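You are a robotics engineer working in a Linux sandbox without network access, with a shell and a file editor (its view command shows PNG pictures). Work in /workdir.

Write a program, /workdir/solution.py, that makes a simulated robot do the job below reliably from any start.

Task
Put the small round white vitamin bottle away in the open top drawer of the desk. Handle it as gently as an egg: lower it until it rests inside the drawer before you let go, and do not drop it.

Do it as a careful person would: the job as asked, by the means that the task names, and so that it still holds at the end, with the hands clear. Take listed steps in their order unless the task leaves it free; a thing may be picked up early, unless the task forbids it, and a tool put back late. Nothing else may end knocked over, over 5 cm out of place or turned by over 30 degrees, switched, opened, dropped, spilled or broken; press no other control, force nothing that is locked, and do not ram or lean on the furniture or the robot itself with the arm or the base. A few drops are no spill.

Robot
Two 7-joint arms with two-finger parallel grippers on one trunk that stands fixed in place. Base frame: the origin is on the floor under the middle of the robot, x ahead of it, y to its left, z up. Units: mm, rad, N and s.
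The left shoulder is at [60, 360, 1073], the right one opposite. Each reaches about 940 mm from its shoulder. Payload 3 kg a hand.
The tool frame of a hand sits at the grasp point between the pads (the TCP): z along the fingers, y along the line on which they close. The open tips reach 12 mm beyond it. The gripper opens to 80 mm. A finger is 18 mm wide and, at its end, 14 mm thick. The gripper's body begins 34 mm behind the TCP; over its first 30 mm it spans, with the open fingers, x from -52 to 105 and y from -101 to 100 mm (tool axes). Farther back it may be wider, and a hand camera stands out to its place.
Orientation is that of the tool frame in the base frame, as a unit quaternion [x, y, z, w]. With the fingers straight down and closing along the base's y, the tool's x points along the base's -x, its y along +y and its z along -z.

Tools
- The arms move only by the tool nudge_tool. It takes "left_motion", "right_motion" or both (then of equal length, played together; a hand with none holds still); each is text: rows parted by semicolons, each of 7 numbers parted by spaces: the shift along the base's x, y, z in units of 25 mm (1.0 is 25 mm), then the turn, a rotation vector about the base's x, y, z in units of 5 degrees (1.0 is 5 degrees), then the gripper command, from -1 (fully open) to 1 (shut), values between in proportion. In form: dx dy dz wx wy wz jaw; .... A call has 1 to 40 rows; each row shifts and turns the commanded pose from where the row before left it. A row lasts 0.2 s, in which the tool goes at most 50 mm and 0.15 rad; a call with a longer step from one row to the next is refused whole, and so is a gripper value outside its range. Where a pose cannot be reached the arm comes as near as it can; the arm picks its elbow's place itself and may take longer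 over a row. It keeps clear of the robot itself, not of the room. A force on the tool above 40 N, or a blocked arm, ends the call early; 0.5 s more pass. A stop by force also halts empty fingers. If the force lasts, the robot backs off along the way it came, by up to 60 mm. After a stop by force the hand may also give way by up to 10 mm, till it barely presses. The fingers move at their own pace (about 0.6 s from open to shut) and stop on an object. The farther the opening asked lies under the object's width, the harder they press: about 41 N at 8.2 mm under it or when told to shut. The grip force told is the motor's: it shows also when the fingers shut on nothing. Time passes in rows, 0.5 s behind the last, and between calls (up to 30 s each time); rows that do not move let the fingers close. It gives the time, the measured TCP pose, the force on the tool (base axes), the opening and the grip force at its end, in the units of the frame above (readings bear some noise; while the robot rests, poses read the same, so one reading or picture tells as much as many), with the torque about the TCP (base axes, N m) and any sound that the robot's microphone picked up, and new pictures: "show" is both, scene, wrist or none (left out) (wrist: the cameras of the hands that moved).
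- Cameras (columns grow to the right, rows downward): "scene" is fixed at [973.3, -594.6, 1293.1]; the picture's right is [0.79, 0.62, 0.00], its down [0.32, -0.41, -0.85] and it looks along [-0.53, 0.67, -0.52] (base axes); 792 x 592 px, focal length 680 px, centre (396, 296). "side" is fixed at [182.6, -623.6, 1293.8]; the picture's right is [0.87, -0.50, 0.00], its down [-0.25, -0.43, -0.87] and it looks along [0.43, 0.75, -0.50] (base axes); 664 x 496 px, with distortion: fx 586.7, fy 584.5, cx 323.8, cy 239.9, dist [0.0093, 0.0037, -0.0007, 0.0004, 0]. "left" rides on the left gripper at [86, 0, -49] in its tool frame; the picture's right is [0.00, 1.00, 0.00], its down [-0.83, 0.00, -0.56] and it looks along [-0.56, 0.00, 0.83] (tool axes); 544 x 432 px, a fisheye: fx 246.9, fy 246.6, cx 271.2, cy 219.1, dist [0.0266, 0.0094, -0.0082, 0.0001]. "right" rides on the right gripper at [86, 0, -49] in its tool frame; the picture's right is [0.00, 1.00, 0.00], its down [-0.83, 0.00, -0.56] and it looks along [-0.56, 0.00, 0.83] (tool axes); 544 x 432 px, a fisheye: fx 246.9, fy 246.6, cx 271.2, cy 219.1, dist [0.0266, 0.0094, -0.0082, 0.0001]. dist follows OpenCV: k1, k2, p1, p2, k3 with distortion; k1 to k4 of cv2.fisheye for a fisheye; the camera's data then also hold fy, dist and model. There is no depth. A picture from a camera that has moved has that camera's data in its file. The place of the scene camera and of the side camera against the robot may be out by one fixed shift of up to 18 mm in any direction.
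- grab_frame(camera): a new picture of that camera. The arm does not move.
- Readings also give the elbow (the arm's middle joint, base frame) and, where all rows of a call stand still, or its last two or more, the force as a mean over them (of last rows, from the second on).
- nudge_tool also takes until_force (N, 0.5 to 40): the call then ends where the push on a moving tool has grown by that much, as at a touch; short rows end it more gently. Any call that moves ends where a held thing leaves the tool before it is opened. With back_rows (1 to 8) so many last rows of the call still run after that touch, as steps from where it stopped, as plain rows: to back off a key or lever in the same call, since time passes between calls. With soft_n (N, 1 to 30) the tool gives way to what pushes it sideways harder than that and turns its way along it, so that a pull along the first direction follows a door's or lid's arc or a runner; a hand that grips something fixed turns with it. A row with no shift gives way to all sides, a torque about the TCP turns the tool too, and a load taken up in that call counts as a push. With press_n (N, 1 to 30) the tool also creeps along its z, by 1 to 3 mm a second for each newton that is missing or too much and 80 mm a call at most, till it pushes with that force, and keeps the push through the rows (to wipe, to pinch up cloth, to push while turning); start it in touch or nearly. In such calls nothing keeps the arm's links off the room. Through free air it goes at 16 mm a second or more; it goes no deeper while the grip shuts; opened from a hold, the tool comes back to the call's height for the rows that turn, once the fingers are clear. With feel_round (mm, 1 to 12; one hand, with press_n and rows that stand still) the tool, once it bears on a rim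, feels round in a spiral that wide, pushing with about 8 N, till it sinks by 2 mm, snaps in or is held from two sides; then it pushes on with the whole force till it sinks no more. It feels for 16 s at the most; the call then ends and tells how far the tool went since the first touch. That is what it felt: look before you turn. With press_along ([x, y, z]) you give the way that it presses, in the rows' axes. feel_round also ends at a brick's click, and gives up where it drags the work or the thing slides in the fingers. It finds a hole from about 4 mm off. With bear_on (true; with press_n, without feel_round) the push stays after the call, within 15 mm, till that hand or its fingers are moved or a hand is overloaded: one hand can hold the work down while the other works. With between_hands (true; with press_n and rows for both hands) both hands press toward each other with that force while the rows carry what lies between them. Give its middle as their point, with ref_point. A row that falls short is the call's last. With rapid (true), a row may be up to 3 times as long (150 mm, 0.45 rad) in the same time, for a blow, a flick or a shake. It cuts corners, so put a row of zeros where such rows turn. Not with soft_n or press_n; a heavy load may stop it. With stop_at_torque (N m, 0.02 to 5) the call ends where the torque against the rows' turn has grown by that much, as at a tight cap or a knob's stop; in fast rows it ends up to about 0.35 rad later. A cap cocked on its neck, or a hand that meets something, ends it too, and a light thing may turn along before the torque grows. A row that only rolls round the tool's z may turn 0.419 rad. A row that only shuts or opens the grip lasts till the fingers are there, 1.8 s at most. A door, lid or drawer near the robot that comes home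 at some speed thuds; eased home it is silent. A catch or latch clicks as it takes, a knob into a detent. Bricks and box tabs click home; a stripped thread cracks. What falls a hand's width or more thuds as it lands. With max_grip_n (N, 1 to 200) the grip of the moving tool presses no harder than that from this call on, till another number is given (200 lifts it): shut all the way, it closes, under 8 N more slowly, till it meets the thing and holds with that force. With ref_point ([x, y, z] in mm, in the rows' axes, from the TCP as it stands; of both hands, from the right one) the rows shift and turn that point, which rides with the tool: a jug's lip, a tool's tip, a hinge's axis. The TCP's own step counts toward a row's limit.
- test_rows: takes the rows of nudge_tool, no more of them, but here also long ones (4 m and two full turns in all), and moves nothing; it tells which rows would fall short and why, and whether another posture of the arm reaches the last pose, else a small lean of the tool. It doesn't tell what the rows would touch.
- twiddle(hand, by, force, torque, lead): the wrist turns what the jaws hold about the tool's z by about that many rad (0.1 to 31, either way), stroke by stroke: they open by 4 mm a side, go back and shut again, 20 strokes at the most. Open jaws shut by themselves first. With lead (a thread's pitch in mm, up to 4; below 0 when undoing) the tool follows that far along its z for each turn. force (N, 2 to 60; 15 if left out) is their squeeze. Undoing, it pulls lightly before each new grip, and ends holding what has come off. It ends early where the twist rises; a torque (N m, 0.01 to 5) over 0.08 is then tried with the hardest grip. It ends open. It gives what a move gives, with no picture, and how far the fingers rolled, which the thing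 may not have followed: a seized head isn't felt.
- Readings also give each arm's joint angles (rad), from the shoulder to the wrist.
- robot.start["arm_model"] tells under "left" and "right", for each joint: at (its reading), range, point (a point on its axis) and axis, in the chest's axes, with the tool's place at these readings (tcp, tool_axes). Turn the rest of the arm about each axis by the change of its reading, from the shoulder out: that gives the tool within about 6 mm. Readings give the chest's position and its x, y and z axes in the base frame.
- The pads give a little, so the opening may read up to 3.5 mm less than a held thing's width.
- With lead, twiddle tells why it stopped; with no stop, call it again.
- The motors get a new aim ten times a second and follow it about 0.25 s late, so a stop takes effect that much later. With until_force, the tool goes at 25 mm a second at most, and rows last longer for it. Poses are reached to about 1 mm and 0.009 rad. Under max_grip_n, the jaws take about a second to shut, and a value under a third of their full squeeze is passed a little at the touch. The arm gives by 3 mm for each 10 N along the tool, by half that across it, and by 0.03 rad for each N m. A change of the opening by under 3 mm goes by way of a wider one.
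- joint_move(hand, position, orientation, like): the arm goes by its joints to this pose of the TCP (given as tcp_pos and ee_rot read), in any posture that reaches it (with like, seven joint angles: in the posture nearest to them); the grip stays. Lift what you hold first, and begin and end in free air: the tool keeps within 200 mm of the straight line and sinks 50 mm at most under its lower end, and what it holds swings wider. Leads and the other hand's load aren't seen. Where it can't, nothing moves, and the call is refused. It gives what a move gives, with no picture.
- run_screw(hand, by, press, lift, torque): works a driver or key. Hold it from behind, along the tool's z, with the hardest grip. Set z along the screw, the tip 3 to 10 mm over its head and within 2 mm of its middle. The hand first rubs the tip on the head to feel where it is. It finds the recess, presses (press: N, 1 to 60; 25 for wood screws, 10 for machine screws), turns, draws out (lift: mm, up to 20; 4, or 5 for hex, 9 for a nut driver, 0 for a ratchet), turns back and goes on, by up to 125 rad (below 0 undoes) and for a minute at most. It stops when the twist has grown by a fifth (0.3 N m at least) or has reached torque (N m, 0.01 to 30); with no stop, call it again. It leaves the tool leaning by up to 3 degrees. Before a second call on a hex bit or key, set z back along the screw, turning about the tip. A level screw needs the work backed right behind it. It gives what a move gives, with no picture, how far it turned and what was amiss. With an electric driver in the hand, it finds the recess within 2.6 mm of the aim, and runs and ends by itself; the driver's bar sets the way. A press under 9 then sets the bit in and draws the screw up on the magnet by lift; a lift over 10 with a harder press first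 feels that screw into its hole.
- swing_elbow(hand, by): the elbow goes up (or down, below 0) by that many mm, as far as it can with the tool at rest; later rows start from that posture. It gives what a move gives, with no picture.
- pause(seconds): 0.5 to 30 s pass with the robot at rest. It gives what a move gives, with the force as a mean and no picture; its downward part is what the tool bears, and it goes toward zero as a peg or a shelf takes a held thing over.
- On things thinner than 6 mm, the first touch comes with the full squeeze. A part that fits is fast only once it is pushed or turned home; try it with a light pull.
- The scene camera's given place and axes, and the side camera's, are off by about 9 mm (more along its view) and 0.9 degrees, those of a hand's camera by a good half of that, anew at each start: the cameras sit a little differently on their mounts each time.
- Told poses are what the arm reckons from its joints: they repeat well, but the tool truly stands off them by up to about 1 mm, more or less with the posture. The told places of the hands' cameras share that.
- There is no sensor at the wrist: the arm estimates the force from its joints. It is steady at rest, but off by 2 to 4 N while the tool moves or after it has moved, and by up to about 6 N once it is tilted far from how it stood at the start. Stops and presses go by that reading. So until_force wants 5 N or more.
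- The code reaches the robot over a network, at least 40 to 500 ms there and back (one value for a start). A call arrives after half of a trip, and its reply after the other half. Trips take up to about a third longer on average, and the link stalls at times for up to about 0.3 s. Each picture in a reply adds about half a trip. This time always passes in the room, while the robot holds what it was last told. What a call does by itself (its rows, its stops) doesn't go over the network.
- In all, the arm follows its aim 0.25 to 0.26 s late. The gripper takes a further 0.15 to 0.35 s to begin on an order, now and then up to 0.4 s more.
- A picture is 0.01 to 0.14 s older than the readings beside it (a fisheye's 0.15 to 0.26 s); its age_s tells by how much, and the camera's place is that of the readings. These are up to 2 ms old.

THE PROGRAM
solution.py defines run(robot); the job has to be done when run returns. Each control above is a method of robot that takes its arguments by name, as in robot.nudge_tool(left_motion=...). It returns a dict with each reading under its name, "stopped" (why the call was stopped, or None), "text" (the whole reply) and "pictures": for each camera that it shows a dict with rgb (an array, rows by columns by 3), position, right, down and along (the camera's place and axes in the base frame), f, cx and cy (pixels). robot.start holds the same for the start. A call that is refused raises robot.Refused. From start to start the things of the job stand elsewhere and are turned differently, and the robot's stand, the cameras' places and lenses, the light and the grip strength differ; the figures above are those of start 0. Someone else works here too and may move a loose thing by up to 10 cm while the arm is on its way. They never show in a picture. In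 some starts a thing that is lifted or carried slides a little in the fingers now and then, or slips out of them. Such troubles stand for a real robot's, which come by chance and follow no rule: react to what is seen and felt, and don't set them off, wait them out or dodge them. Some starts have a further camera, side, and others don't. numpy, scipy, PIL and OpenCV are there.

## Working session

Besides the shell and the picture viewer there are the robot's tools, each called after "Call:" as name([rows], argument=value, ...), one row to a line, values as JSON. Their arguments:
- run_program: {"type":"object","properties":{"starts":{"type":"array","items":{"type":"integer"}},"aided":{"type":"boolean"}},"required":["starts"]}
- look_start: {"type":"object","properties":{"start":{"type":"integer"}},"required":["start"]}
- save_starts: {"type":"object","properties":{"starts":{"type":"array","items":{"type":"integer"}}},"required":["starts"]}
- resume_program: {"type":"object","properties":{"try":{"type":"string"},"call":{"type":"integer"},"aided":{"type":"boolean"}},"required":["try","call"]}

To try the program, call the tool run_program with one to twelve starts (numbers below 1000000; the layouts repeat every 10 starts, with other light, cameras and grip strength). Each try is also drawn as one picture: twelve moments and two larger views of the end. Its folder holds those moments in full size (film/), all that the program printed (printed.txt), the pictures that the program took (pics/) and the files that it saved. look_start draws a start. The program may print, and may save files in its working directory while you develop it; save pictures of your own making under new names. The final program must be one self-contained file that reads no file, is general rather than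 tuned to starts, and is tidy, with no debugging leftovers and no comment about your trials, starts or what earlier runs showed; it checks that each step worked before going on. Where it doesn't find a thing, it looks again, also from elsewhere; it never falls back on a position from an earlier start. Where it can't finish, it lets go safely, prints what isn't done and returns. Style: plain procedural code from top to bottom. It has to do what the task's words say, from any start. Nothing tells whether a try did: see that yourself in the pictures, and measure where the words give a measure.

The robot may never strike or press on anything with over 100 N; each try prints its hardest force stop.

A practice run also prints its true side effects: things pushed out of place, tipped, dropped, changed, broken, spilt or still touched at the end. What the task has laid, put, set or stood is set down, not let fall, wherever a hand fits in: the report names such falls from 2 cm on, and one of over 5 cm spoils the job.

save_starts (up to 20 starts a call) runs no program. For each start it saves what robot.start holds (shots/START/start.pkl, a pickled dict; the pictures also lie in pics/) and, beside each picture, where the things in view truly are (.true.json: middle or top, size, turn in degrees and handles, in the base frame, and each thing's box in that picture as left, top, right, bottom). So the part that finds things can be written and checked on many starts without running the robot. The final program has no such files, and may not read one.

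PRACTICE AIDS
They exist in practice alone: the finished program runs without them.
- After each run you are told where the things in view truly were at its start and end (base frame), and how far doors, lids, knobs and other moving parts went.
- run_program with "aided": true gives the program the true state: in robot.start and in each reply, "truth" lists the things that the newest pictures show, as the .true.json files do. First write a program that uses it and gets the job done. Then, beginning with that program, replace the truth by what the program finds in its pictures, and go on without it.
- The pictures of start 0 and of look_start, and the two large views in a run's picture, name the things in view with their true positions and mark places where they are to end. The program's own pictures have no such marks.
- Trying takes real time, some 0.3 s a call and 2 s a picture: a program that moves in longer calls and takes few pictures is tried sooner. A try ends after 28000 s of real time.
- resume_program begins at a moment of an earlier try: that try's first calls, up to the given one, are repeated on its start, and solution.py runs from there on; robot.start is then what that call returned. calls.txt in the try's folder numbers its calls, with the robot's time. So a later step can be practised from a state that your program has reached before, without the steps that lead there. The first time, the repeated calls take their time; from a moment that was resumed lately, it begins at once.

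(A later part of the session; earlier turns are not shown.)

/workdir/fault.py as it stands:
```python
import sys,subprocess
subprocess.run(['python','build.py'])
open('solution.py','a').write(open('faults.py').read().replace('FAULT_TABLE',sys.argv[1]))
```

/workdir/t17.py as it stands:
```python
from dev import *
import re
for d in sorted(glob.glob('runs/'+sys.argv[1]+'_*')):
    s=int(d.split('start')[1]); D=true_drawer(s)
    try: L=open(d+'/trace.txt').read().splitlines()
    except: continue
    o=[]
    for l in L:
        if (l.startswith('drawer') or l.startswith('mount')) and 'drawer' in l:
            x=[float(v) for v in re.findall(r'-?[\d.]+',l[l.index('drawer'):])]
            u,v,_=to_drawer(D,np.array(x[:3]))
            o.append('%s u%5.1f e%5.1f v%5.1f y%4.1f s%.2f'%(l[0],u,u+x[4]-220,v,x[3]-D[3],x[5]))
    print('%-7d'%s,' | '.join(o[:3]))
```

Call:
run_program(starts=[2013,2008,2009,2005], aided=true)

```text
start 2013: the program ran to its end; ended at 92 s after 45 calls; force stops 0; side effects: none; picture: runs/024_start2013/film.png
truly, at the start (base frame, mm): vitamin bottle middle [825.0, 52.0, 788.0], turned 6.0 degrees; top desk drawer top [520.0, -236.0, 567.0], turned -90.0 degrees
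truly, at the end (base frame, mm): vitamin bottle middle [440.0, -244.0, 615.0], turned 28.0 degrees; top desk drawer top [520.0, -236.0, 567.0], turned -90.0 degrees; lid middle [440.0, -244.0, 657.0], turned 28.0 degrees; top desk drawer middle [491.0, -236.0, 609.0], slid to 280.0 (shut 0.0, open 290.0); eraser middle [480.0, -242.0, 573.0], turned -91.0 degrees; usb stick middle [405.0, -236.0, 571.0], turned -95.0 degrees; highlighter middle [555.0, -236.0, 576.0], turned -87.0 degrees; usb stick middle [630.0, -242.0, 571.0], turned -83.0 degrees
truly, parts that move: top desk drawer slides from 0 (shut) to 290 (open) mm: 280 at the start, 280 to 280 on the way, 280 at the end; low c synth key slides from 0 (shut) to 6 (open) mm: -0 at the start, -0 to -0 on the way, -0 at the end; laptop control key slides from 0 (shut) to 1 (open) mm: -0 at the start, -0 to -0 on the way, -0 at the end; laptop function key slides from 0 (shut) to 1 (open) mm: -0 at the start, -0 to -0 on the way, -0 at the end; low d synth key slides from 0 (shut) to 6 (open) mm: -0 at the start, -0 to -0 on the way, -0 at the end; laptop system key slides from 0 (shut) to 1 (open) mm: -0 at the start, -0 to -0 on the way, -0 at the end; earbud case lid turns from 0 (shut) to 105 (open) degrees: -0 at the start, -0 to -0 on the way, -0 at the end; low c sharp synth key slides from 0 (shut) to 6 (open) mm: -0 at the start, -0 to -0 on the way, -0 at the end
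The bottle stands in the drawer.

start 2008: the program ran to its end; ended at 149 s after 77 calls; force stops 0; side effects: none; picture: runs/024_start2008/film.png
truly, at the start (base frame, mm): vitamin bottle middle [571.0, 342.0, 788.0], turned 105.0 degrees; top desk drawer top [782.0, -46.0, 567.0], turned -45.0 degrees; lid middle [571.0, 342.0, 830.0], turned 105.0 degrees; drinking straw middle [665.0, 579.0, 844.0], turned -47.0 degrees; plastic cup middle [682.0, 574.0, 820.0], turned -45.0 degrees; felt marker middle [654.0, 505.0, 746.0], turned -66.0 degrees; ballpoint pen middle [670.0, 481.0, 746.0], turned 14.0 degrees; spare keycap middle [720.0, 474.0, 745.0], turned -10.0 degrees; short pen middle [610.0, 547.0, 743.0], turned 73.0 degrees; earbud case lid middle [579.0, 569.0, 751.0], turned to -0.0 degrees (shut 0.0, open 105.0); empty earbud case middle [579.0, 569.0, 744.0], turned -15.0 degrees; marker cap middle [704.0, 527.0, 747.0], turned -66.0 degrees; memory stick middle [627.0, 620.0, 745.0], turned 155.0 degrees
truly, at the end (base frame, mm): vitamin bottle middle [732.0, -108.0, 615.0], turned 85.0 degrees; top desk drawer top [782.0, -46.0, 567.0], turned -45.0 degrees; lid middle [732.0, -108.0, 657.0], turned 85.0 degrees; top desk drawer middle [762.0, -67.0, 609.0], slid to 280.0 (shut 0.0, open 290.0); eraser middle [758.0, -79.0, 573.0], turned -46.0 degrees; usb stick middle [701.0, -128.0, 571.0], turned -50.0 degrees; drinking straw middle [665.0, 579.0, 844.0], turned -47.0 degrees; highlighter middle [807.0, -22.0, 576.0], turned -42.0 degrees; earbud case lid middle [579.0, 569.0, 751.0], turned to -0.0 degrees (shut 0.0, open 105.0); empty earbud case middle [579.0, 569.0, 744.0], turned -15.0 degrees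; plastic cup middle [682.0, 574.0, 820.0], turned -45.0 degrees; short pen middle [610.0, 547.0, 743.0], turned 73.0 degrees; felt marker middle [654.0, 505.0, 746.0], turned -66.0 degrees; ballpoint pen middle [670.0, 481.0, 746.0], turned 14.0 degrees
truly, parts that move: earbud case lid turns from 0 (shut) to 105 (open) degrees: -0 at the start, -0 to -0 on the way, -0 at the end; top desk drawer slides from 0 (shut) to 290 (open) mm: 280 at the start, 280 to 280 on the way, 280 at the end; low c synth key slides from 0 (shut) to 6 (open) mm: -0 at the start, -0 to -0 on the way, -0 at the end; low d synth key slides from 0 (shut) to 6 (open) mm: -0 at the start, -0 to -0 on the way, -0 at the end; low e synth key slides from 0 (shut) to 6 (open) mm: -0 at the start, -0 to -0 on the way, -0 at the end; low a synth key slides from 0 (shut) to 6 (open) mm: -0 at the start, -0 to -0 on the way, -0 at the end; low g synth key slides from 0 (shut) to 6 (open) mm: -0 at the start, -0 to -0 on the way, -0 at the end; middle d synth key slides from 0 (shut) to 6 (open) mm: -0 at the start, -0 to -0 on the way, -0 at the end
The bottle stands in the drawer.

start 2009: the program ran to its end; ended at 96 s after 45 calls; force stops 0; side effects: none; picture: runs/024_start2009/film.png
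truly, at the start (base frame, mm): vitamin bottle middle [848.0, 334.0, 788.0], turned 53.0 degrees; top desk drawer top [747.0, -11.0, 567.0], turned -45.0 degrees; drinking straw middle [630.0, 614.0, 844.0], turned -47.0 degrees; felt marker middle [619.0, 541.0, 746.0], turned -66.0 degrees; ballpoint pen middle [635.0, 516.0, 746.0], turned 14.0 degrees; plastic cup middle [647.0, 609.0, 820.0], turned -45.0 degrees; earbud case lid middle [544.0, 605.0, 751.0], turned to -0.0 degrees (shut 0.0, open 105.0); short pen middle [575.0, 582.0, 743.0], turned 73.0 degrees; spare keycap middle [684.0, 509.0, 745.0], turned -10.0 degrees; empty earbud case middle [544.0, 605.0, 744.0], turned -15.0 degrees
truly, at the end (base frame, mm): vitamin bottle middle [696.0, -73.0, 615.0], turned 44.0 degrees; top desk drawer top [747.0, -11.0, 567.0], turned -45.0 degrees; lid middle [696.0, -73.0, 657.0], turned 44.0 degrees; top desk drawer middle [726.0, -31.0, 609.0], slid to 280.0 (shut 0.0, open 290.0); eraser middle [723.0, -44.0, 573.0], turned -46.0 degrees; usb stick middle [665.0, -92.0, 571.0], turned -50.0 degrees; highlighter middle [771.0, 14.0, 576.0], turned -42.0 degrees; usb stick middle [829.0, 63.0, 571.0], turned -38.0 degrees
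truly, parts that move: earbud case lid turns from 0 (shut) to 105 (open) degrees: -0 at the start, -0 to -0 on the way, -0 at the end; top desk drawer slides from 0 (shut) to 290 (open) mm: 280 at the start, 280 to 280 on the way, 280 at the end; low c synth key slides from 0 (shut) to 6 (open) mm: -0 at the start, -0 to -0 on the way, -0 at the end; low d synth key slides from 0 (shut) to 6 (open) mm: -0 at the start, -0 to -0 on the way, -0 at the end; low e synth key slides from 0 (shut) to 6 (open) mm: -0 at the start, -0 to -0 on the way, -0 at the end; low c sharp synth key slides from 0 (shut) to 6 (open) mm: -0 at the start, -0 to -0 on the way, -0 at the end; low f synth key slides from 0 (shut) to 6 (open) mm: -0 at the start, -0 to -0 on the way, -0 at the end; low d sharp synth key slides from 0 (shut) to 6 (open) mm: -0 at the start, -0 to -0 on the way, -0 at the end
The bottle stands in the drawer.

start 2005: the program ran to its end; ended at 88 s after 44 calls; force stops 0; side effects: none; picture: runs/024_start2005/film.png
truly, at the start (base frame, mm): vitamin bottle middle [646.0, 95.0, 788.0], turned -14.0 degrees; top desk drawer top [711.0, -117.0, 567.0], turned -45.0 degrees; lid middle [646.0, 95.0, 830.0], turned -14.0 degrees; spare keycap middle [649.0, 403.0, 745.0], turned -10.0 degrees; drinking straw middle [594.0, 508.0, 844.0], turned -47.0 degrees; ballpoint pen middle [599.0, 410.0, 746.0], turned 14.0 degrees; plastic cup middle [611.0, 503.0, 820.0], turned -45.0 degrees; felt marker middle [584.0, 435.0, 746.0], turned -66.0 degrees; marker cap middle [633.0, 457.0, 747.0], turned -66.0 degrees; low c synth key middle [920.0, 324.0, 777.0], slid to -0.0 (shut 0.0, open 6.0); low d synth key middle [933.0, 307.0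, 777.0], slid to -0.0 (shut 0.0, open 6.0); laptop cable plug middle [856.0, 546.0, 918.0], turned -28.0 degrees; low e synth key middle [951.0, 297.0, 777.0], slid to -0.0 (shut 0.0, open 6.0); laptop control key middle [896.0, 531.0, 932.0], slid to -0.0 (shut 0.0, open 1.0); low c sharp synth key middle [947.0, 338.0, 781.0], slid to -0.0 (shut 0.0, open 6.0); laptop function key middle [915.0, 521.0, 932.0], slid to -0.0 (shut 0.0, open 1.0)
truly, at the end (base frame, mm): vitamin bottle middle [654.0, -171.0, 615.0], turned -151.0 degrees; top desk drawer top [711.0, -117.0, 567.0], turned -45.0 degrees; lid middle [654.0, -171.0, 657.0], turned -151.0 degrees; drinking straw middle [594.0, 508.0, 844.0], turned -47.0 degrees; top desk drawer middle [691.0, -137.0, 609.0], slid to 280.0 (shut 0.0, open 290.0); plastic cup middle [611.0, 503.0, 820.0], turned -45.0 degrees; earbud case lid middle [508.0, 499.0, 751.0], turned to -0.0 degrees (shut 0.0, open 105.0); empty earbud case middle [508.0, 499.0, 744.0], turned -15.0 degrees; short pen middle [539.0, 476.0, 743.0], turned 73.0 degrees; eraser middle [687.0, -150.0, 573.0], turned -46.0 degrees; usb stick middle [630.0, -198.0, 571.0], turned -50.0 degrees; felt marker middle [584.0, 435.0, 746.0], turned -66.0 degrees; highlighter middle [736.0, -92.0, 576.0], turned -42.0 degrees; memory stick middle [557.0, 550.0, 745.0], turned 155.0 degrees; ballpoint pen middle [599.0, 410.0, 746.0], turned 14.0 degrees; taped cardboard box middle [419.0, 733.0, 817.0], turned -45.0 degrees
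truly, parts that move: low c synth key slides from 0 (shut) to 6 (open) mm: -0 at the start, -0 to -0 on the way, -0 at the end; low d synth key slides from 0 (shut) to 6 (open) mm: -0 at the start, -0 to -0 on the way, -0 at the end; low e synth key slides from 0 (shut) to 6 (open) mm: -0 at the start, -0 to -0 on the way, -0 at the end; laptop control key slides from 0 (shut) to 1 (open) mm: -0 at the start, -0 to -0 on the way, -0 at the end; low c sharp synth key slides from 0 (shut) to 6 (open) mm: -0 at the start, -0 to -0 on the way, -0 at the end; laptop function key slides from 0 (shut) to 1 (open) mm: -0 at the start, -0 to -0 on the way, -0 at the end; earbud case lid turns from 0 (shut) to 105 (open) degrees: -0 at the start, -0 to -0 on the way, -0 at the end; top desk drawer slides from 0 (shut) to 290 (open) mm: 280 at the start, 280 to 280 on the way, 280 at the end
The bottle stands in the drawer.
```

```bash
cd /workdir && python rep.py 022 | cut -c1-820; python t17.py 022
```

```text
(no output)
```

```bash
cd /workdir && ls && cat build.py && wc -l parts/* && python fault.py "('nolower',0)" && grep -n "nolower" faults.py
```

```text
Q0.pkl
aided1.py
build.py
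dev.py
ds.pkl
ds.py
e1.py
e2.py
e3.py
e4.py
e5.py
e6.py
fault.py
faults.py
lib.py
mont.py
parts
parts_v15
pics
pics.py
rep.py
runs
shots
solution.py
start0
sub.py
summ.py
t1.py
t10.py
t11.py
t12.py
t13.py
t14.py
t15.py
t16.py
t17.py
t18.py
t19.py
t2.py
t20.py
t21.py
t22.py
t23.py
t24.py
t3.py
t4.py
t5.py
t6.py
t7.py
t8.py
t9.py
tracer.py
v
import glob,sys
src=''.join(open(f).read() for f in sorted(glob.glob('/workdir/parts/*.py')))
if sys.argv[1:]==['final']:
    src=''.join(l for l in src.splitlines(True) if not l.strip().startswith('trace('))
else:
    src+=open('/workdir/tracer.py').read()
compile(src,'solution.py','exec')
open('/workdir/solution.py','w').write(src)
print(len(src.splitlines()),'lines')
   47 parts/a_head.py
  117 parts/b_cam.py
   89 parts/c_bottle.py
   79 parts/d_drawer.py
  125 parts/e_room.py
  103 parts/f_move.py
  319 parts/g_job.py
  879 total
903 lines
42:    return ok and FAULT[0] != 'nolower'
```

```bash
cd /workdir && cat parts/a_head.py parts/b_cam.py parts/c_bottle.py
```

```text
"""Put the white vitamin bottle away in the desk's open top drawer.

The drawer is narrow and deep, so the hand fits only when it holds the bottle by the lid from above,
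closes across the drawer and has its camera on the desk's side. A bottle that no arm can take that
way is first stood nearer. All lengths are in mm and all angles in degrees.
"""
import itertools

import cv2
import numpy as np
from scipy.ndimage import distance_transform_edt, map_coordinates
from scipy.optimize import least_squares
from scipy.spatial.transform import Rotation

UP = np.array([0.0, 0.0, 1.0])
OTHER = {"left": "right", "right": "left"}

# The bottle, with heights from its foot. The pads catch on the lid's top edge in a higher grip.
BODY_R, BODY_TOP = 25.0, 68.0
LID_R, LID_FOOT, LID_TOP = 20.0, 81.0, 99.0
GRIP_HEIGHT = 87.5

# The furniture. The drawer's frame has its origin in the middle of the front panel's inner face,
# at the height of the drawer's floor; u runs into the desk and v to the left.
DESK_HEIGHT, DESK_THICK = 740.0, 24.0
DESK_OVER_FLOOR = 173.0
INNER_HALF, OUTER_HALF = 66.0, 78.0
WALL_THICK, WALL_TOP, WALL_FOOT = 12.0, 111.0, -10.0
PANEL_THICK, PANEL_TOP = 18.0, 140.0
OPEN_DEPTH = 220.0
FRONT_EDGE, SIDE_EDGES, DESK_EDGES = [0], [1, 3], [2, 4]
ALL_EDGES = FRONT_EDGE + SIDE_EDGES + DESK_EDGES

# The robot.
SHOULDER = {"left": np.array([60.0, 360.0, 1073.0]), "right": np.array([60.0, -360.0, 1073.0])}
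WRIST_BACK, WRIST_OFFSET, MAX_STRETCH = 207.0, 88.0, 700.0
ROLL_MIDDLE, ROLL_RANGE = {"left": -45.0, "right": 45.0}, 150.0
HAND_FRONT, HAND_BACK, HAND_HALF = 52.0, 110.0, 101.0
FINGERS_DOWN = Rotation.from_quat([0, 1, 0, 0])

# How the work is done.
GRIP_FORCE, TOUCH_FORCE, BUMP_FORCE = 12.0, 5.0, 8.0
OPEN_WIDE, OPEN_NARROW = 80.0, 54.0
TRAVEL_HEIGHT, HOVER, CARRY, RESTS_WITHIN = DESK_HEIGHT + 220, 45.0, 28.0, 4.5
DRAWER_LEANS = (0, -5, -10, -15)
LOOK_FROM = HAND_FRONT + 5
BOTTLE_FITS, BOTTLE_SHOWS, DRAWER_FITS = 0.62, 0.4, 0.55


# ---------------------------------------------------------------- cameras

def unit(v):
    return v / (np.linalg.norm(v, axis=-1, keepdims=True) + 1e-9)


def heading(yaw):
    a = np.radians(yaw)
    return np.stack([np.cos(a), np.sin(a), np.zeros_like(a)], axis=-1)


def make_view(picture):
    """A picture with its camera's pose and two maps: how white and how like wood each pixel is."""
    view = dict(picture)
    view["told"] = (np.array(picture["position"], float),
                    np.array([picture["right"], picture["down"], picture["along"]], float))
    view["eye"], view["axes"] = view["told"]
    rgb = cv2.GaussianBlur(picture["rgb"].astype(np.float32), (0, 0), 0.7)
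    view["white"] = 1.7 * np.log(rgb.min(axis=2) + 10) - np.log(rgb.max(axis=2) + 10)
    warm = np.maximum(rgb[..., 0] - rgb[..., 2], 0)
    view["wood"] = warm / max(np.percentile(warm, 95), 40)
    return view


def project(view, points):
    """Pixels (column, row) of points in the base frame."""
    c = (points - view["eye"]) @ view["axes"].T
    x, y, z = c[..., 0], c[..., 1], c[..., 2]
    if view.get("model") == "fisheye":
        r = np.hypot(x, y) + 1e-9
        t = np.arctan2(r, z)
        bent = t * np.polyval([*view["dist"][::-1], 1], t * t)
        scale = np.where(t < 1.08, bent, 1e3) / r
    else:
        scale = 1 / np.maximum(z, 1e-3)
    return np.stack([x * scale * view["f"] + view["cx"],
                     y * scale * view.get("fy", view["f"]) + view["cy"]], axis=-1)


def fisheye_rays(view, pixels):
    """Directions, in the camera's axes, of pixels of a hand camera."""
    ab = (pixels - [view["cx"], view["cy"]]) / [view["f"], view["fy"]]
    bent = np.linalg.norm(ab, axis=1)
    t = bent.copy()
    for _ in range(8):
        t = bent / np.polyval([*view["dist"][::-1], 1], t * t)
    return np.column_stack([unit(ab) * np.sin(t)[:, None], np.cos(t)])


def sample(view, name, points):
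    """A map's values where the points show; NaN outside the picture."""
    pixels = project(view, points)
    return map_coordinates(view[name], [pixels[..., 1], pixels[..., 0]], order=1, cval=np.nan)


def resample(view, points):
    """The picture's colours on a grid of points."""
    pixels = project(view, points).astype(np.float32)
    return cv2.remap(np.ascontiguousarray(view["rgb"]), pixels[..., 0], pixels[..., 1], cv2.INTER_CUBIC)


def mounted(view, mount):
    """Eye and axes of a hand camera after the correction of its mount (3 shifts, 3 turns in pixels)."""
    eye, axes = view["told"]
    return eye + mount[:3] @ axes, Rotation.from_rotvec(mount[3:] / view["f"]).as_matrix() @ axes


def calibrate(views):
    """The mount correction that makes the features in one hand's pictures agree with its moves."""
    for view in views:
        if "features" not in view:
            grey = cv2.cvtColor(np.ascontiguousarray(view["rgb"]), cv2.COLOR_RGB2GRAY)
            above_fingers = np.zeros_like(grey)
            above_fingers[:int(view["cy"] + 0.22 * view["f"])] = 255
            keys, codes = cv2.SIFT_create(1500, contrastThreshold=0.008).detectAndCompute(grey, above_fingers)
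            view["features"] = fisheye_rays(view, np.array([k.pt for k in keys]).reshape(-1, 2)), codes
    pairs = []
    for (i, a), (j, b) in itertools.combinations(enumerate(views), 2):
        if np.linalg.norm(a["eye"] - b["eye"]) < 25 or min(len(a["features"][0]), len(b["features"][0])) < 20:
            continue
        found = cv2.BFMatcher().knnMatch(a["features"][1], b["features"][1], k=2)
        good = [m for m, rival in found if m.distance < 0.75 * rival.distance][::-1]
        if len(good) >= 15:
            good = good[::len(good) // 200 + 1]
            pairs.append((i, j, a["features"][0][[m.queryIdx for m in good]],
                          b["features"][0][[m.trainIdx for m in good]]))

    def misfit(mount):
        poses = [mounted(view, mount) for view in views]
        errors = [mount / 6]
        for i, j, rays_i, rays_j in pairs:
            base = unit(poses[i][0] - poses[j][0])
            a, b = rays_i @ poses[i][1], rays_j @ poses[j][1]
            plane_a, plane_b = np.cross(base, a), np.cross(base, b)
            errors.append(views[i]["f"] * (plane_a * b).sum(1) / np.sqrt((plane_a ** 2 + plane_b ** 2).sum(1)))
        return np.concatenate(errors)

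    mount = np.zeros(6)
    for scale in (4.0, 1.5, 0.6):
        mount = least_squares(misfit, mount, loss="cauchy", f_scale=scale).x
    return mount


def climb(score, start, steps, rounds):
    """Pattern search for the best parameters; score takes an array of candidates, one in a row."""
    best, steps = np.array(start, float), np.array(steps, float)
    moves = np.array(list(itertools.product(*[(0, -1, 1) if s else (0,) for s in steps])))
    for _ in range(rounds):
        for _ in range(8):
            pick = int(np.argmax(score(best + moves * steps)))
            best = best + moves[pick] * steps
            if pick == 0:
                break
        steps = steps / 2
    return best


# ---------------------------------------------------------------- the bottle

def bottle_outline(eye, foot, axis, count):
    """Points, outward normals and weights of the outline of each bottle (foot, axis) seen from eye."""
    foot, axis = foot[:, None], axis[:, None]
    to_eye = eye - foot
    flat = to_eye - (to_eye * axis).sum(-1, keepdims=True) * axis
    near, distance = unit(flat), np.linalg.norm(flat, axis=-1, keepdims=True)
    across = np.cross(axis, near)
    points, normals, weights = [], [], []
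    for radius, low, high, n in ((BODY_R, 8, BODY_TOP - 4, count), (LID_R, LID_FOOT + 5, LID_TOP - 2, count // 3)):
        cos = np.minimum(radius / (distance + 1e-9), 1)
        for side in (-1, 1):
            out = cos * near + side * np.sqrt(1 - cos ** 2) * across
            line = foot + radius * out + np.linspace(low, high, n)[:, None] * axis
            points.append(line)
            normals.append(np.broadcast_to(out, line.shape))
            weights.append(np.broadcast_to(cos[..., 0] < 1, line.shape[:2]))
    turn = np.linspace(0, 2 * np.pi, 3 * count, endpoint=False)[:, None]
    out = np.cos(turn) * near + np.sin(turn) * across
    for radius, height, facing in ((BODY_R - 0.3, 0.3, -1), (LID_R + 0.1, LID_TOP, 1)):
        rim = foot + radius * out + height * axis
        sight = unit(eye - rim)
        on_side, on_end = (sight * out).sum(-1), facing * (sight * axis).sum(-1)
        points.append(rim)
        normals.append(unit(out * abs(on_end)[..., None] + facing * axis * abs(on_side)[..., None]))
        weights.append(on_side * on_end < 0)
    return np.concatenate(points, 1), np.concatenate(normals, 1), np.concatenate(weights, 1)


def bottle_score(view, foot, axis, margin, count=12):
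    """How much whiter the picture is just inside each outline than just outside it (margin in mm)."""
    axis = np.broadcast_to(axis, foot.shape)
    points, normals, weights = bottle_outline(view["eye"], foot, axis, count)
    margin = np.maximum(margin, 1.2 * np.linalg.norm(points - view["eye"], axis=-1, keepdims=True) / view["f"])
    step = sample(view, "white", points - margin * normals) - sample(view, "white", points + margin * normals)
    return (np.tanh(np.nan_to_num(step) / 0.3) * weights).sum(1) / np.maximum(weights.sum(1), 1)


def fit_bottle(views, foot, free_height=False, margins=(6, 3, 0)):
    """The foot of the standing bottle near a guess, and how well it fits in the worst view."""
    for margin in margins:
        size = max(margin, 1.5)
        foot = climb(lambda feet: sum(bottle_score(view, feet, UP, margin) for view in views),
                     foot, [size, size, size * free_height], 2 if margin else 4)
    return foot, min(bottle_score(view, foot[None], UP, 2)[0] for view in views)


def search_bottle(view, centre, radius):
    """The places round a centre where a standing bottle fits a view, each with its fit, the best first."""
    steps = np.arange(-radius, radius + 1, 9.0)
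    feet = centre + np.array([(x, y, 0) for x in steps for y in steps])
    score = bottle_score(view, feet, UP, 9, count=3)
    found = []
    for _ in range(4):
        foot = feet[np.argmax(score)]
        score[np.linalg.norm(feet - foot, axis=1) < 30] = -1
        found.append(fit_bottle([view], foot))
    return sorted(found, key=lambda f: -f[1])


def bottles_on_desk(views):
    """The feet of all that looks like the bottle standing on the desk, first that on which most views agree."""
    found = []
    for view in views:
        for foot, score in search_bottle(view, np.array([600, 0, DESK_HEIGHT]), 650):
            if score > BOTTLE_FITS:
                others = [fit_bottle([other], foot, margins=(6, 3))[1] for other in views if other is not view]
                found.append((foot, score + 0.5 * sum(max(fit - 0.4, 0) for fit in others)))
    return [foot for foot, _ in sorted(found, key=lambda f: -f[1])]


def hang(tcp, yaw, holds):
    """Foot and axis of a bottle in the hand. A hold: offset ahead and to the left, depth of the foot, tilt."""
    ahead, left, depth, tilt = (holds[..., i, None] for i in range(4))
    axis = np.cos(np.radians(tilt)) * UP + np.sin(np.radians(tilt)) * heading(yaw)
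    return tcp + ahead * heading(yaw) + left * heading(yaw + 90) - depth * axis, axis


def best_hold(view, tcp, yaw, hold, spans):
    """The hold that fits the view best within spans of a guess, and its fit."""
    for steps in ([np.arange(-span, span + 1) for span in spans],
                  [np.arange(-2, 3) / 3 if span else [0] for span in spans]):
        holds = hold + np.array(list(itertools.product(*steps)))
        scores = bottle_score(view, *hang(tcp, yaw, holds), 1, count=18)
        hold = holds[np.argmax(scores)]
    return hold, scores.max()
```

```bash
cd /workdir && cat parts/d_drawer.py parts/e_room.py
```

```text
# ---------------------------------------------------------------- the drawer
# A drawer is five numbers: its origin, its yaw, and how far the desk's edge lies behind the origin.

def from_drawer(drawer, u, v, z):
    """Base-frame points of drawer-frame coordinates."""
    u, v, z = (np.asarray(a, float)[..., None] for a in (u, v, z))
    return drawer[..., :3] + u * heading(drawer[..., 3]) + v * heading(drawer[..., 3] + 90) + z * UP


def to_drawer(drawer, points):
    """Drawer-frame u, v and z of base-frame points."""
    offset = points - drawer[..., :3]
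    return ((offset * heading(drawer[..., 3])).sum(-1), (offset * heading(drawer[..., 3] + 90)).sum(-1),
            offset[..., 2])


def drawer_edges(eye, drawers, count):
    """Points and outward normals of the edges at which the drawer and the desk stand out from the room."""
    drawers = drawers[:, None]
    eye_u, eye_v, _ = to_drawer(drawers, eye)
    depth, spread = drawers[..., 4], np.linspace(0, 1, count)
    front, left = -heading(drawers[..., 3]), heading(drawers[..., 3] + 90)
    edges = [(-PANEL_THICK, (2 * spread - 1) * (OUTER_HALF - 8),
              np.where(eye_u < -PANEL_THICK, WALL_FOOT, PANEL_TOP), front)]
    for side in (-1, 1):
        edges.append((15 + 0.6 * depth * spread, side * OUTER_HALF,
                      np.where(side * eye_v > OUTER_HALF, WALL_FOOT, WALL_TOP), side * left))
        edges.append((depth, side * (170 + 150 * spread),
                      DESK_OVER_FLOOR - DESK_THICK * (eye_u < depth), front))
    points = [from_drawer(drawers, u, v, z) for u, v, z, _ in edges]
    normals = [np.broadcast_to(edge[3], line.shape) for edge, line in zip(edges, points)]
    return np.stack(points, 1), np.stack(normals, 1)


def drawer_contrast(view, drawers, margin, count=14):
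    """For each drawer and edge, how much more like wood it is just inside the edge than just outside."""
    points, normals = drawer_edges(view["eye"], drawers, count)
    margin = np.maximum(margin, 1.2 * np.linalg.norm(points - view["eye"], axis=-1, keepdims=True) / view["f"])
    step = sample(view, "wood", points - margin * normals) - sample(view, "wood", points + margin * normals)
    return np.tanh(np.nan_to_num(step) / 0.3).mean(-1)


def altered(drawer, changes):
    """Drawers with the front panel moved inward, all moved to the left, turned, and the desk's edge moved back."""
    front, left, turn, back = changes.T
    return np.column_stack([from_drawer(drawer, front, left, 0), drawer[3] + turn, drawer[4] + back - front])


def scan_edge(view, drawer, edges, change, margin):
    """The drawer, altered by up to that change either way, at which those edges stand out most."""
    drawers = altered(drawer, np.linspace(-1, 1, 61)[:, None] * change)
    return drawers[np.argmax(drawer_contrast(view, drawers, margin)[:, edges].sum(1))]


def fit_drawer(view, guess, edges):
    """The drawer near a guess, and how well those edges fit. The side walls tell nothing about its length."""
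    change, lengthwise = np.zeros(4), edges == ALL_EDGES
    for margin in (12, 5, 0):
        change = climb(lambda changes: drawer_contrast(view, altered(guess, changes), margin)[:, edges].sum(1),
                       change, max(margin, 2) * np.array([lengthwise, 1, 1 / 3, lengthwise]), 2 if margin else 4)
    drawer = altered(guess, change[None])
    return drawer[0], drawer_contrast(view, drawer, 4)[0, edges].mean()


def search_drawer(view):
    """The open drawer that fits a hand camera's picture best, and how well it does."""
    soft = dict(view, wood=cv2.GaussianBlur(view["wood"], (0, 0), 2.5))
    drawers = np.array([(x, y, DESK_HEIGHT - DESK_OVER_FLOOR, yaw, OPEN_DEPTH) for x in range(200, 850, 20)
                        for y in range(-600, 600, 20) for yaw in range(-90, 91, 9)], float)
    contrast = drawer_contrast(soft, drawers, 14, count=3)
    score = contrast[:, FRONT_EDGE + SIDE_EDGES].sum(1) + 0.4 * contrast[:, DESK_EDGES].sum(1)
    found = []
    for _ in range(5):
        guess = drawers[np.argmax(score)].copy()
        score[np.linalg.norm((drawers - guess) * [1, 1, 0, 3, 0], axis=1) < 45] = -9
        found.append(fit_drawer(view, scan_edge(soft, guess, DESK_EDGES, (0, 0, 0, 120), 14), ALL_EDGES))
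    return max(found, key=lambda f: f[1])


# ---------------------------------------------------------------- free room

def log_colours(view, points):
    return np.log(cv2.GaussianBlur(resample(view, points).astype(np.float32), (0, 0), 1.2) + 8)


def desk_clutter(views, drawer, foot):
    """Points of the desk that show as bare wood in no view, with weights: the dark mat counts little."""
    u, v = np.meshgrid(drawer[4] + np.arange(10, 600, 5.0), np.arange(-700, 750, 5.0), indexing="ij")
    points = from_drawer(drawer, u, v, DESK_OVER_FLOOR)
    colours = np.array([log_colours(view, points) for view in views])
    rim = colours[:, :3].reshape(-1, 3)
    warmth = rim[:, 0] - rim[:, 2]
    wood = np.median(rim[warmth >= 0.6 * np.percentile(warmth, 98)], axis=0)
    covered = np.linalg.norm(np.diff(colours - wood) * [2, 1], axis=-1).min(0) > 0.28
    covered = cv2.morphologyEx(covered.astype(np.uint8), cv2.MORPH_OPEN, np.ones((2, 2), np.uint8)) > 0
    for view in views:
        shadow = foot + np.linspace(0, 1, 6)[:, None] * (foot - view["eye"]) * [1, 1, 0] * 0.45
        covered &= np.linalg.norm((points[..., None, :] - shadow)[..., :2], axis=-1).min(-1) > BODY_R + 8
    dark = colours[..., 0].max(0) < wood[0] - 0.5
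    return points[covered], np.where(dark, 0.05, 1.0)[covered]


def free_spot(view, drawer):
    """The middle of the widest bare place on the drawer's floor that the hand can get at, and its radius."""
    cell = 0.5
    u, v = np.meshgrid(np.arange(WALL_THICK, drawer[4] - 40, cell), np.arange(-50, 50, cell), indexing="ij")
    colours = log_colours(view, from_drawer(drawer, u, v, 5))
    yellow = cv2.GaussianBlur(colours[..., 1] - colours[..., 2], (0, 0), 1.5)
    room = cell * distance_transform_edt(yellow > np.percentile(yellow, 60) - 0.2)
    room = cv2.GaussianBlur(room.astype(np.float32), (0, 0), 2)
    middle, leeway = (HAND_FRONT + drawer[4] - HAND_BACK) / 2, max((drawer[4] - HAND_BACK - HAND_FRONT) / 2, 5)
    merit = np.minimum(room, 35) - 0.03 * abs(v) - 0.02 * abs(u - middle)
    best = np.unravel_index(np.argmax(np.where((abs(u - middle) < leeway) & (abs(v) <= 9), merit, -9)), u.shape)
    trace(picture=np.hstack([np.exp(colours)[..., ::-1] * 1.5, np.dstack([room * 8] * 3)]), mark=best)
    return from_drawer(drawer, u[best], v[best], 0), room[best]


# ---------------------------------------------------------------- planning
# A hand's attitude is a yaw, the heading from its camera to its fingers, and a lean: above zero,
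# the wrist leans toward the camera's side. The bottle is set down with the lean it was taken with.

def azimuth(hand, point):
    return np.degrees(np.arctan2(point[1] - SHOULDER[hand][1], point[0] - SHOULDER[hand][0]))


def wound(hand, point, yaw):
    """The same heading, counted within the turn that the wrist's last joint has."""
    middle = azimuth(hand, point) + ROLL_MIDDLE[hand]
    return middle + (yaw - middle + 180) % 360 - 180


def stretch(hand, point, yaw, lean):
    """How far the wrist is from the shoulder."""
    along = np.sin(np.radians(lean)) * heading(yaw) - np.cos(np.radians(lean)) * UP
    flange = point - WRIST_BACK * along - SHOULDER[hand]
    return np.hypot(flange @ along, np.linalg.norm(np.cross(flange, along)) - WRIST_OFFSET)


def strain(hand, point, yaw, lean):
    """A cost that is zero well within the arm's reach and infinite beyond it."""
    reach = stretch(hand, point, yaw, lean)
    if reach > MAX_STRETCH or abs(wound(hand, point, yaw) - azimuth(hand, point) - ROLL_MIDDLE[hand]) > ROLL_RANGE:
        return np.inf
    return 0.4 * max(reach - MAX_STRETCH + 20, 0)


def within_reach(hand, point, yaw, lean):
    """The point, drawn toward the shoulder as far as the arm needs."""
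    for _ in range(6):
        point = point - max(stretch(hand, point, yaw, lean) - MAX_STRETCH - 7, 0) * heading(azimuth(hand, point))
    return point


def drawer_yaw(hand, drawer, lean):
    """The cost of reaching into the drawer with that lean, and the yaw that does it best."""
    point = from_drawer(drawer, drawer[4] - HAND_BACK - 20, 0, GRIP_HEIGHT)
    return min((strain(hand, point, drawer[3] + 180 + off, lean) + 0.2 * abs(off), drawer[3] + 180 + off)
               for off in range(-24, 25, 3))


def crowding(clutter, foot, yaw):
    """A cost for the things that stand under the hand's body."""
    points, weights = clutter
    ahead, left = (points - foot) @ heading(yaw), (points - foot) @ heading(yaw + 90)
    return 0.25 * weights[(ahead > -HAND_BACK - 15) & (ahead < HAND_FRONT + 15) & (abs(left) < HAND_HALF + 10)].sum()


def plan_grip(job, foot):
    """Hand, yaw and lean for taking the bottle, and whether that grip gets it into the drawer; or None."""
    point, options = foot + GRIP_HEIGHT * UP, []
    for hand in SHOULDER:
        entry = {lean: drawer_yaw(hand, job["drawer"], lean)[0] for lean in DRAWER_LEANS}
        for off in range(-180, 180, 10):
            yaw = azimuth(hand, point) + off
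            cost = crowding(job["clutter"], foot, yaw) + 0.02 * abs(off) + 8 * (hand != job["hand"])
            cost += 50 * sum(np.cos(np.radians(yaw - failed)) > 0.8 for failed in job["failed_yaws"])
            for lean in DRAWER_LEANS:
                options.append((cost + strain(hand, point, yaw, lean) + entry[lean] - lean, hand, yaw, lean, True))
            for lean in range(0, 41, 5):
                options.append((cost + strain(hand, point, yaw, lean) + 50 + lean, hand, yaw, lean, False))
    best = min(options)
    return best[1:] if np.isfinite(best[0]) else None


def plan_stopover(job, hand, lean, foot):
    """A bare place on the desk where this hand can stand the bottle for a grip that fits the drawer; or None."""
    drawer, clutter = job["drawer"], job["clutter"]
    entries = [(taker, tilt, drawer_yaw(taker, drawer, tilt)[0]) for taker in SHOULDER for tilt in DRAWER_LEANS]
    best, best_cost = None, np.inf
    for back, v in itertools.product(range(42, 130, 10), range(-400, 500, 15)):
        spot = from_drawer(drawer, drawer[4] + back, v, DESK_OVER_FLOOR)
        if (np.linalg.norm(clutter[0] - spot, axis=1) < BODY_R + 15).any():
            continue
        point = spot + GRIP_HEIGHT * UP
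        cost = min(entry - tilt + strain(taker, point + 5 * heading(azimuth(taker, point)),
                                         azimuth(taker, point) + 4 * ROLL_MIDDLE[taker] * (tilt < 0), tilt)
                   for taker, tilt, entry in entries)
        cost += strain(hand, point, azimuth(hand, point), lean) + 0.01 * np.linalg.norm(spot - foot)
        cost += 0.12 * max(70 - back, 0)
        if cost < best_cost:
            best, best_cost = spot, cost
    return best
```

```bash
cd /workdir && cat parts/f_move.py
```

```text
# ---------------------------------------------------------------- moving
# "job" holds the robot, its last reply, and for each hand its jaws, attitude, views and camera mount.

def tcp(job, hand):
    return np.array(job["now"][hand + "_tcp_pos"], float)


def orientation(yaw, lean):
    return Rotation.from_euler("ZY", [yaw, -lean], degrees=True) * FINGERS_DOWN


def play(job, hand, rows, **options):
    """Run rows of six numbers with the hand's jaws as set. False if the call was stopped or refused."""
    jaw = 1 - job["opening"][hand] / 40
    text = [" ".join(f"{value:.4f}" for value in (*row, jaw)) for row in rows]
    for first in range(0, len(text), 40):
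        try:
            job["now"] = job["robot"].nudge_tool(**{hand + "_motion": ";".join(text[first:first + 40])}, **options)
        except job["robot"].Refused as refusal:
            print("A move was refused:", refusal)
            return False
        trace(hand, reply=job["now"], options=options)
        if job["now"]["stopped"]:
            return False
    return True


def move(job, hand, target, attitude=None, step=30.0, **options):
    """Take the tool to a point and an attitude, as straight as its reach allows. True if it got there."""
    job["attitude"][hand] = yaw, lean = attitude or job["attitude"][hand]
    start, turned = tcp(job, hand), Rotation.from_quat(job["now"][hand + "_ee_rot"])
    across, along = turned.apply([[0, 1, 0], [0, 0, 1]])
    start_yaw = wound(hand, start, np.degrees(np.arctan2(-across[0], across[1])))
    start_lean = np.degrees(np.arcsin(along @ heading(start_yaw)))
    swing = np.array([wound(hand, target, yaw) - start_yaw, lean - start_lean])
    count = int(max(np.linalg.norm(target - start) / step, np.linalg.norm(swing) / min(6, step / 3))) + 1
    rows, place = [], start
    for part in np.arange(1, count + 1) / count:
        row_yaw, row_lean = [start_yaw, start_lean] + part * swing
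        last_place, place = place, within_reach(hand, start + part * (target - start), row_yaw, row_lean)
        last_turned, turned = turned, orientation(row_yaw, row_lean)
        rows.append([*(place - last_place) / 25, *np.degrees((turned * last_turned.inv()).as_rotvec()) / 5])
    if not play(job, hand, rows + [[0] * 6] * 2, **options):
        return False
    askew = np.degrees((Rotation.from_quat(job["now"][hand + "_ee_rot"]) * turned.inv()).magnitude())
    trace("  off", tcp(job, hand) - place, askew)
    return np.linalg.norm(tcp(job, hand) - target) < 4 and askew < 2


def rise(job, hand, height):
    """Go straight up to a height, if the tool is lower."""
    here = tcp(job, hand)
    if here[2] < height - 5:
        move(job, hand, np.array([here[0], here[1], height]), step=20)


def travel(job, hand, target, attitude):
    """Take the empty hand high over the desk, elbow up: a twisted arm would meet its joints' ends later."""
    rise(job, hand, TRAVEL_HEIGHT)
    target = within_reach(hand, target, *attitude)
    toward, mirror = azimuth(hand, target), np.sign(ROLL_MIDDLE[hand])
    base, roll = mirror * np.radians([toward, toward - wound(hand, target, attitude[0])])
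    try:
        job["now"] = job["robot"].joint_move(hand=hand, position=target.tolist(),
                                             orientation=orientation(*attitude).as_quat().tolist(),
                                             like=[base, 0, 0, 2, 0, 1.3, roll])
        trace(hand, reply=job["now"])
    except job["robot"].Refused as refusal:
        print("A move by the joints was refused, so the tool goes straight:", refusal)
    job["opening"][hand] = OPEN_WIDE
    return move(job, hand, target, attitude)


def park(job, hand):
    place = SHOULDER[hand] * [0, 1.2, 1] + [400, 0, 25]
    if np.linalg.norm(tcp(job, hand) - place) > 20:
        travel(job, hand, place, (0, 0))


def set_jaws(job, hand, opening):
    """Open or close the fingers and wait till they stand or hold with the gentle grip."""
    job["opening"][hand] = opening
    for _ in range(6):
        play(job, hand, [[0] * 6] * 3, max_grip_n=GRIP_FORCE)
        if abs(job["now"][hand + "_grip_width"] - opening) < 1.5:
            break
        if opening == 0 and job["now"][hand + "_finger_force"] > 0.7 * GRIP_FORCE:
            break


def holds_lid(job, hand):
    return job["opening"][hand] == 0 and abs(job["now"][hand + "_grip_width"] - 2 * LID_R + 1) < 3.5


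def look(job, hand):
    """A new view from the hand's camera."""
    reply = job["robot"].grab_frame(camera=hand)
    trace(hand, truth=reply, job=job)
    view = make_view(reply["pictures"][hand])
    view["eye"], view["axes"] = mounted(view, job["mount"][hand])
    return view
```

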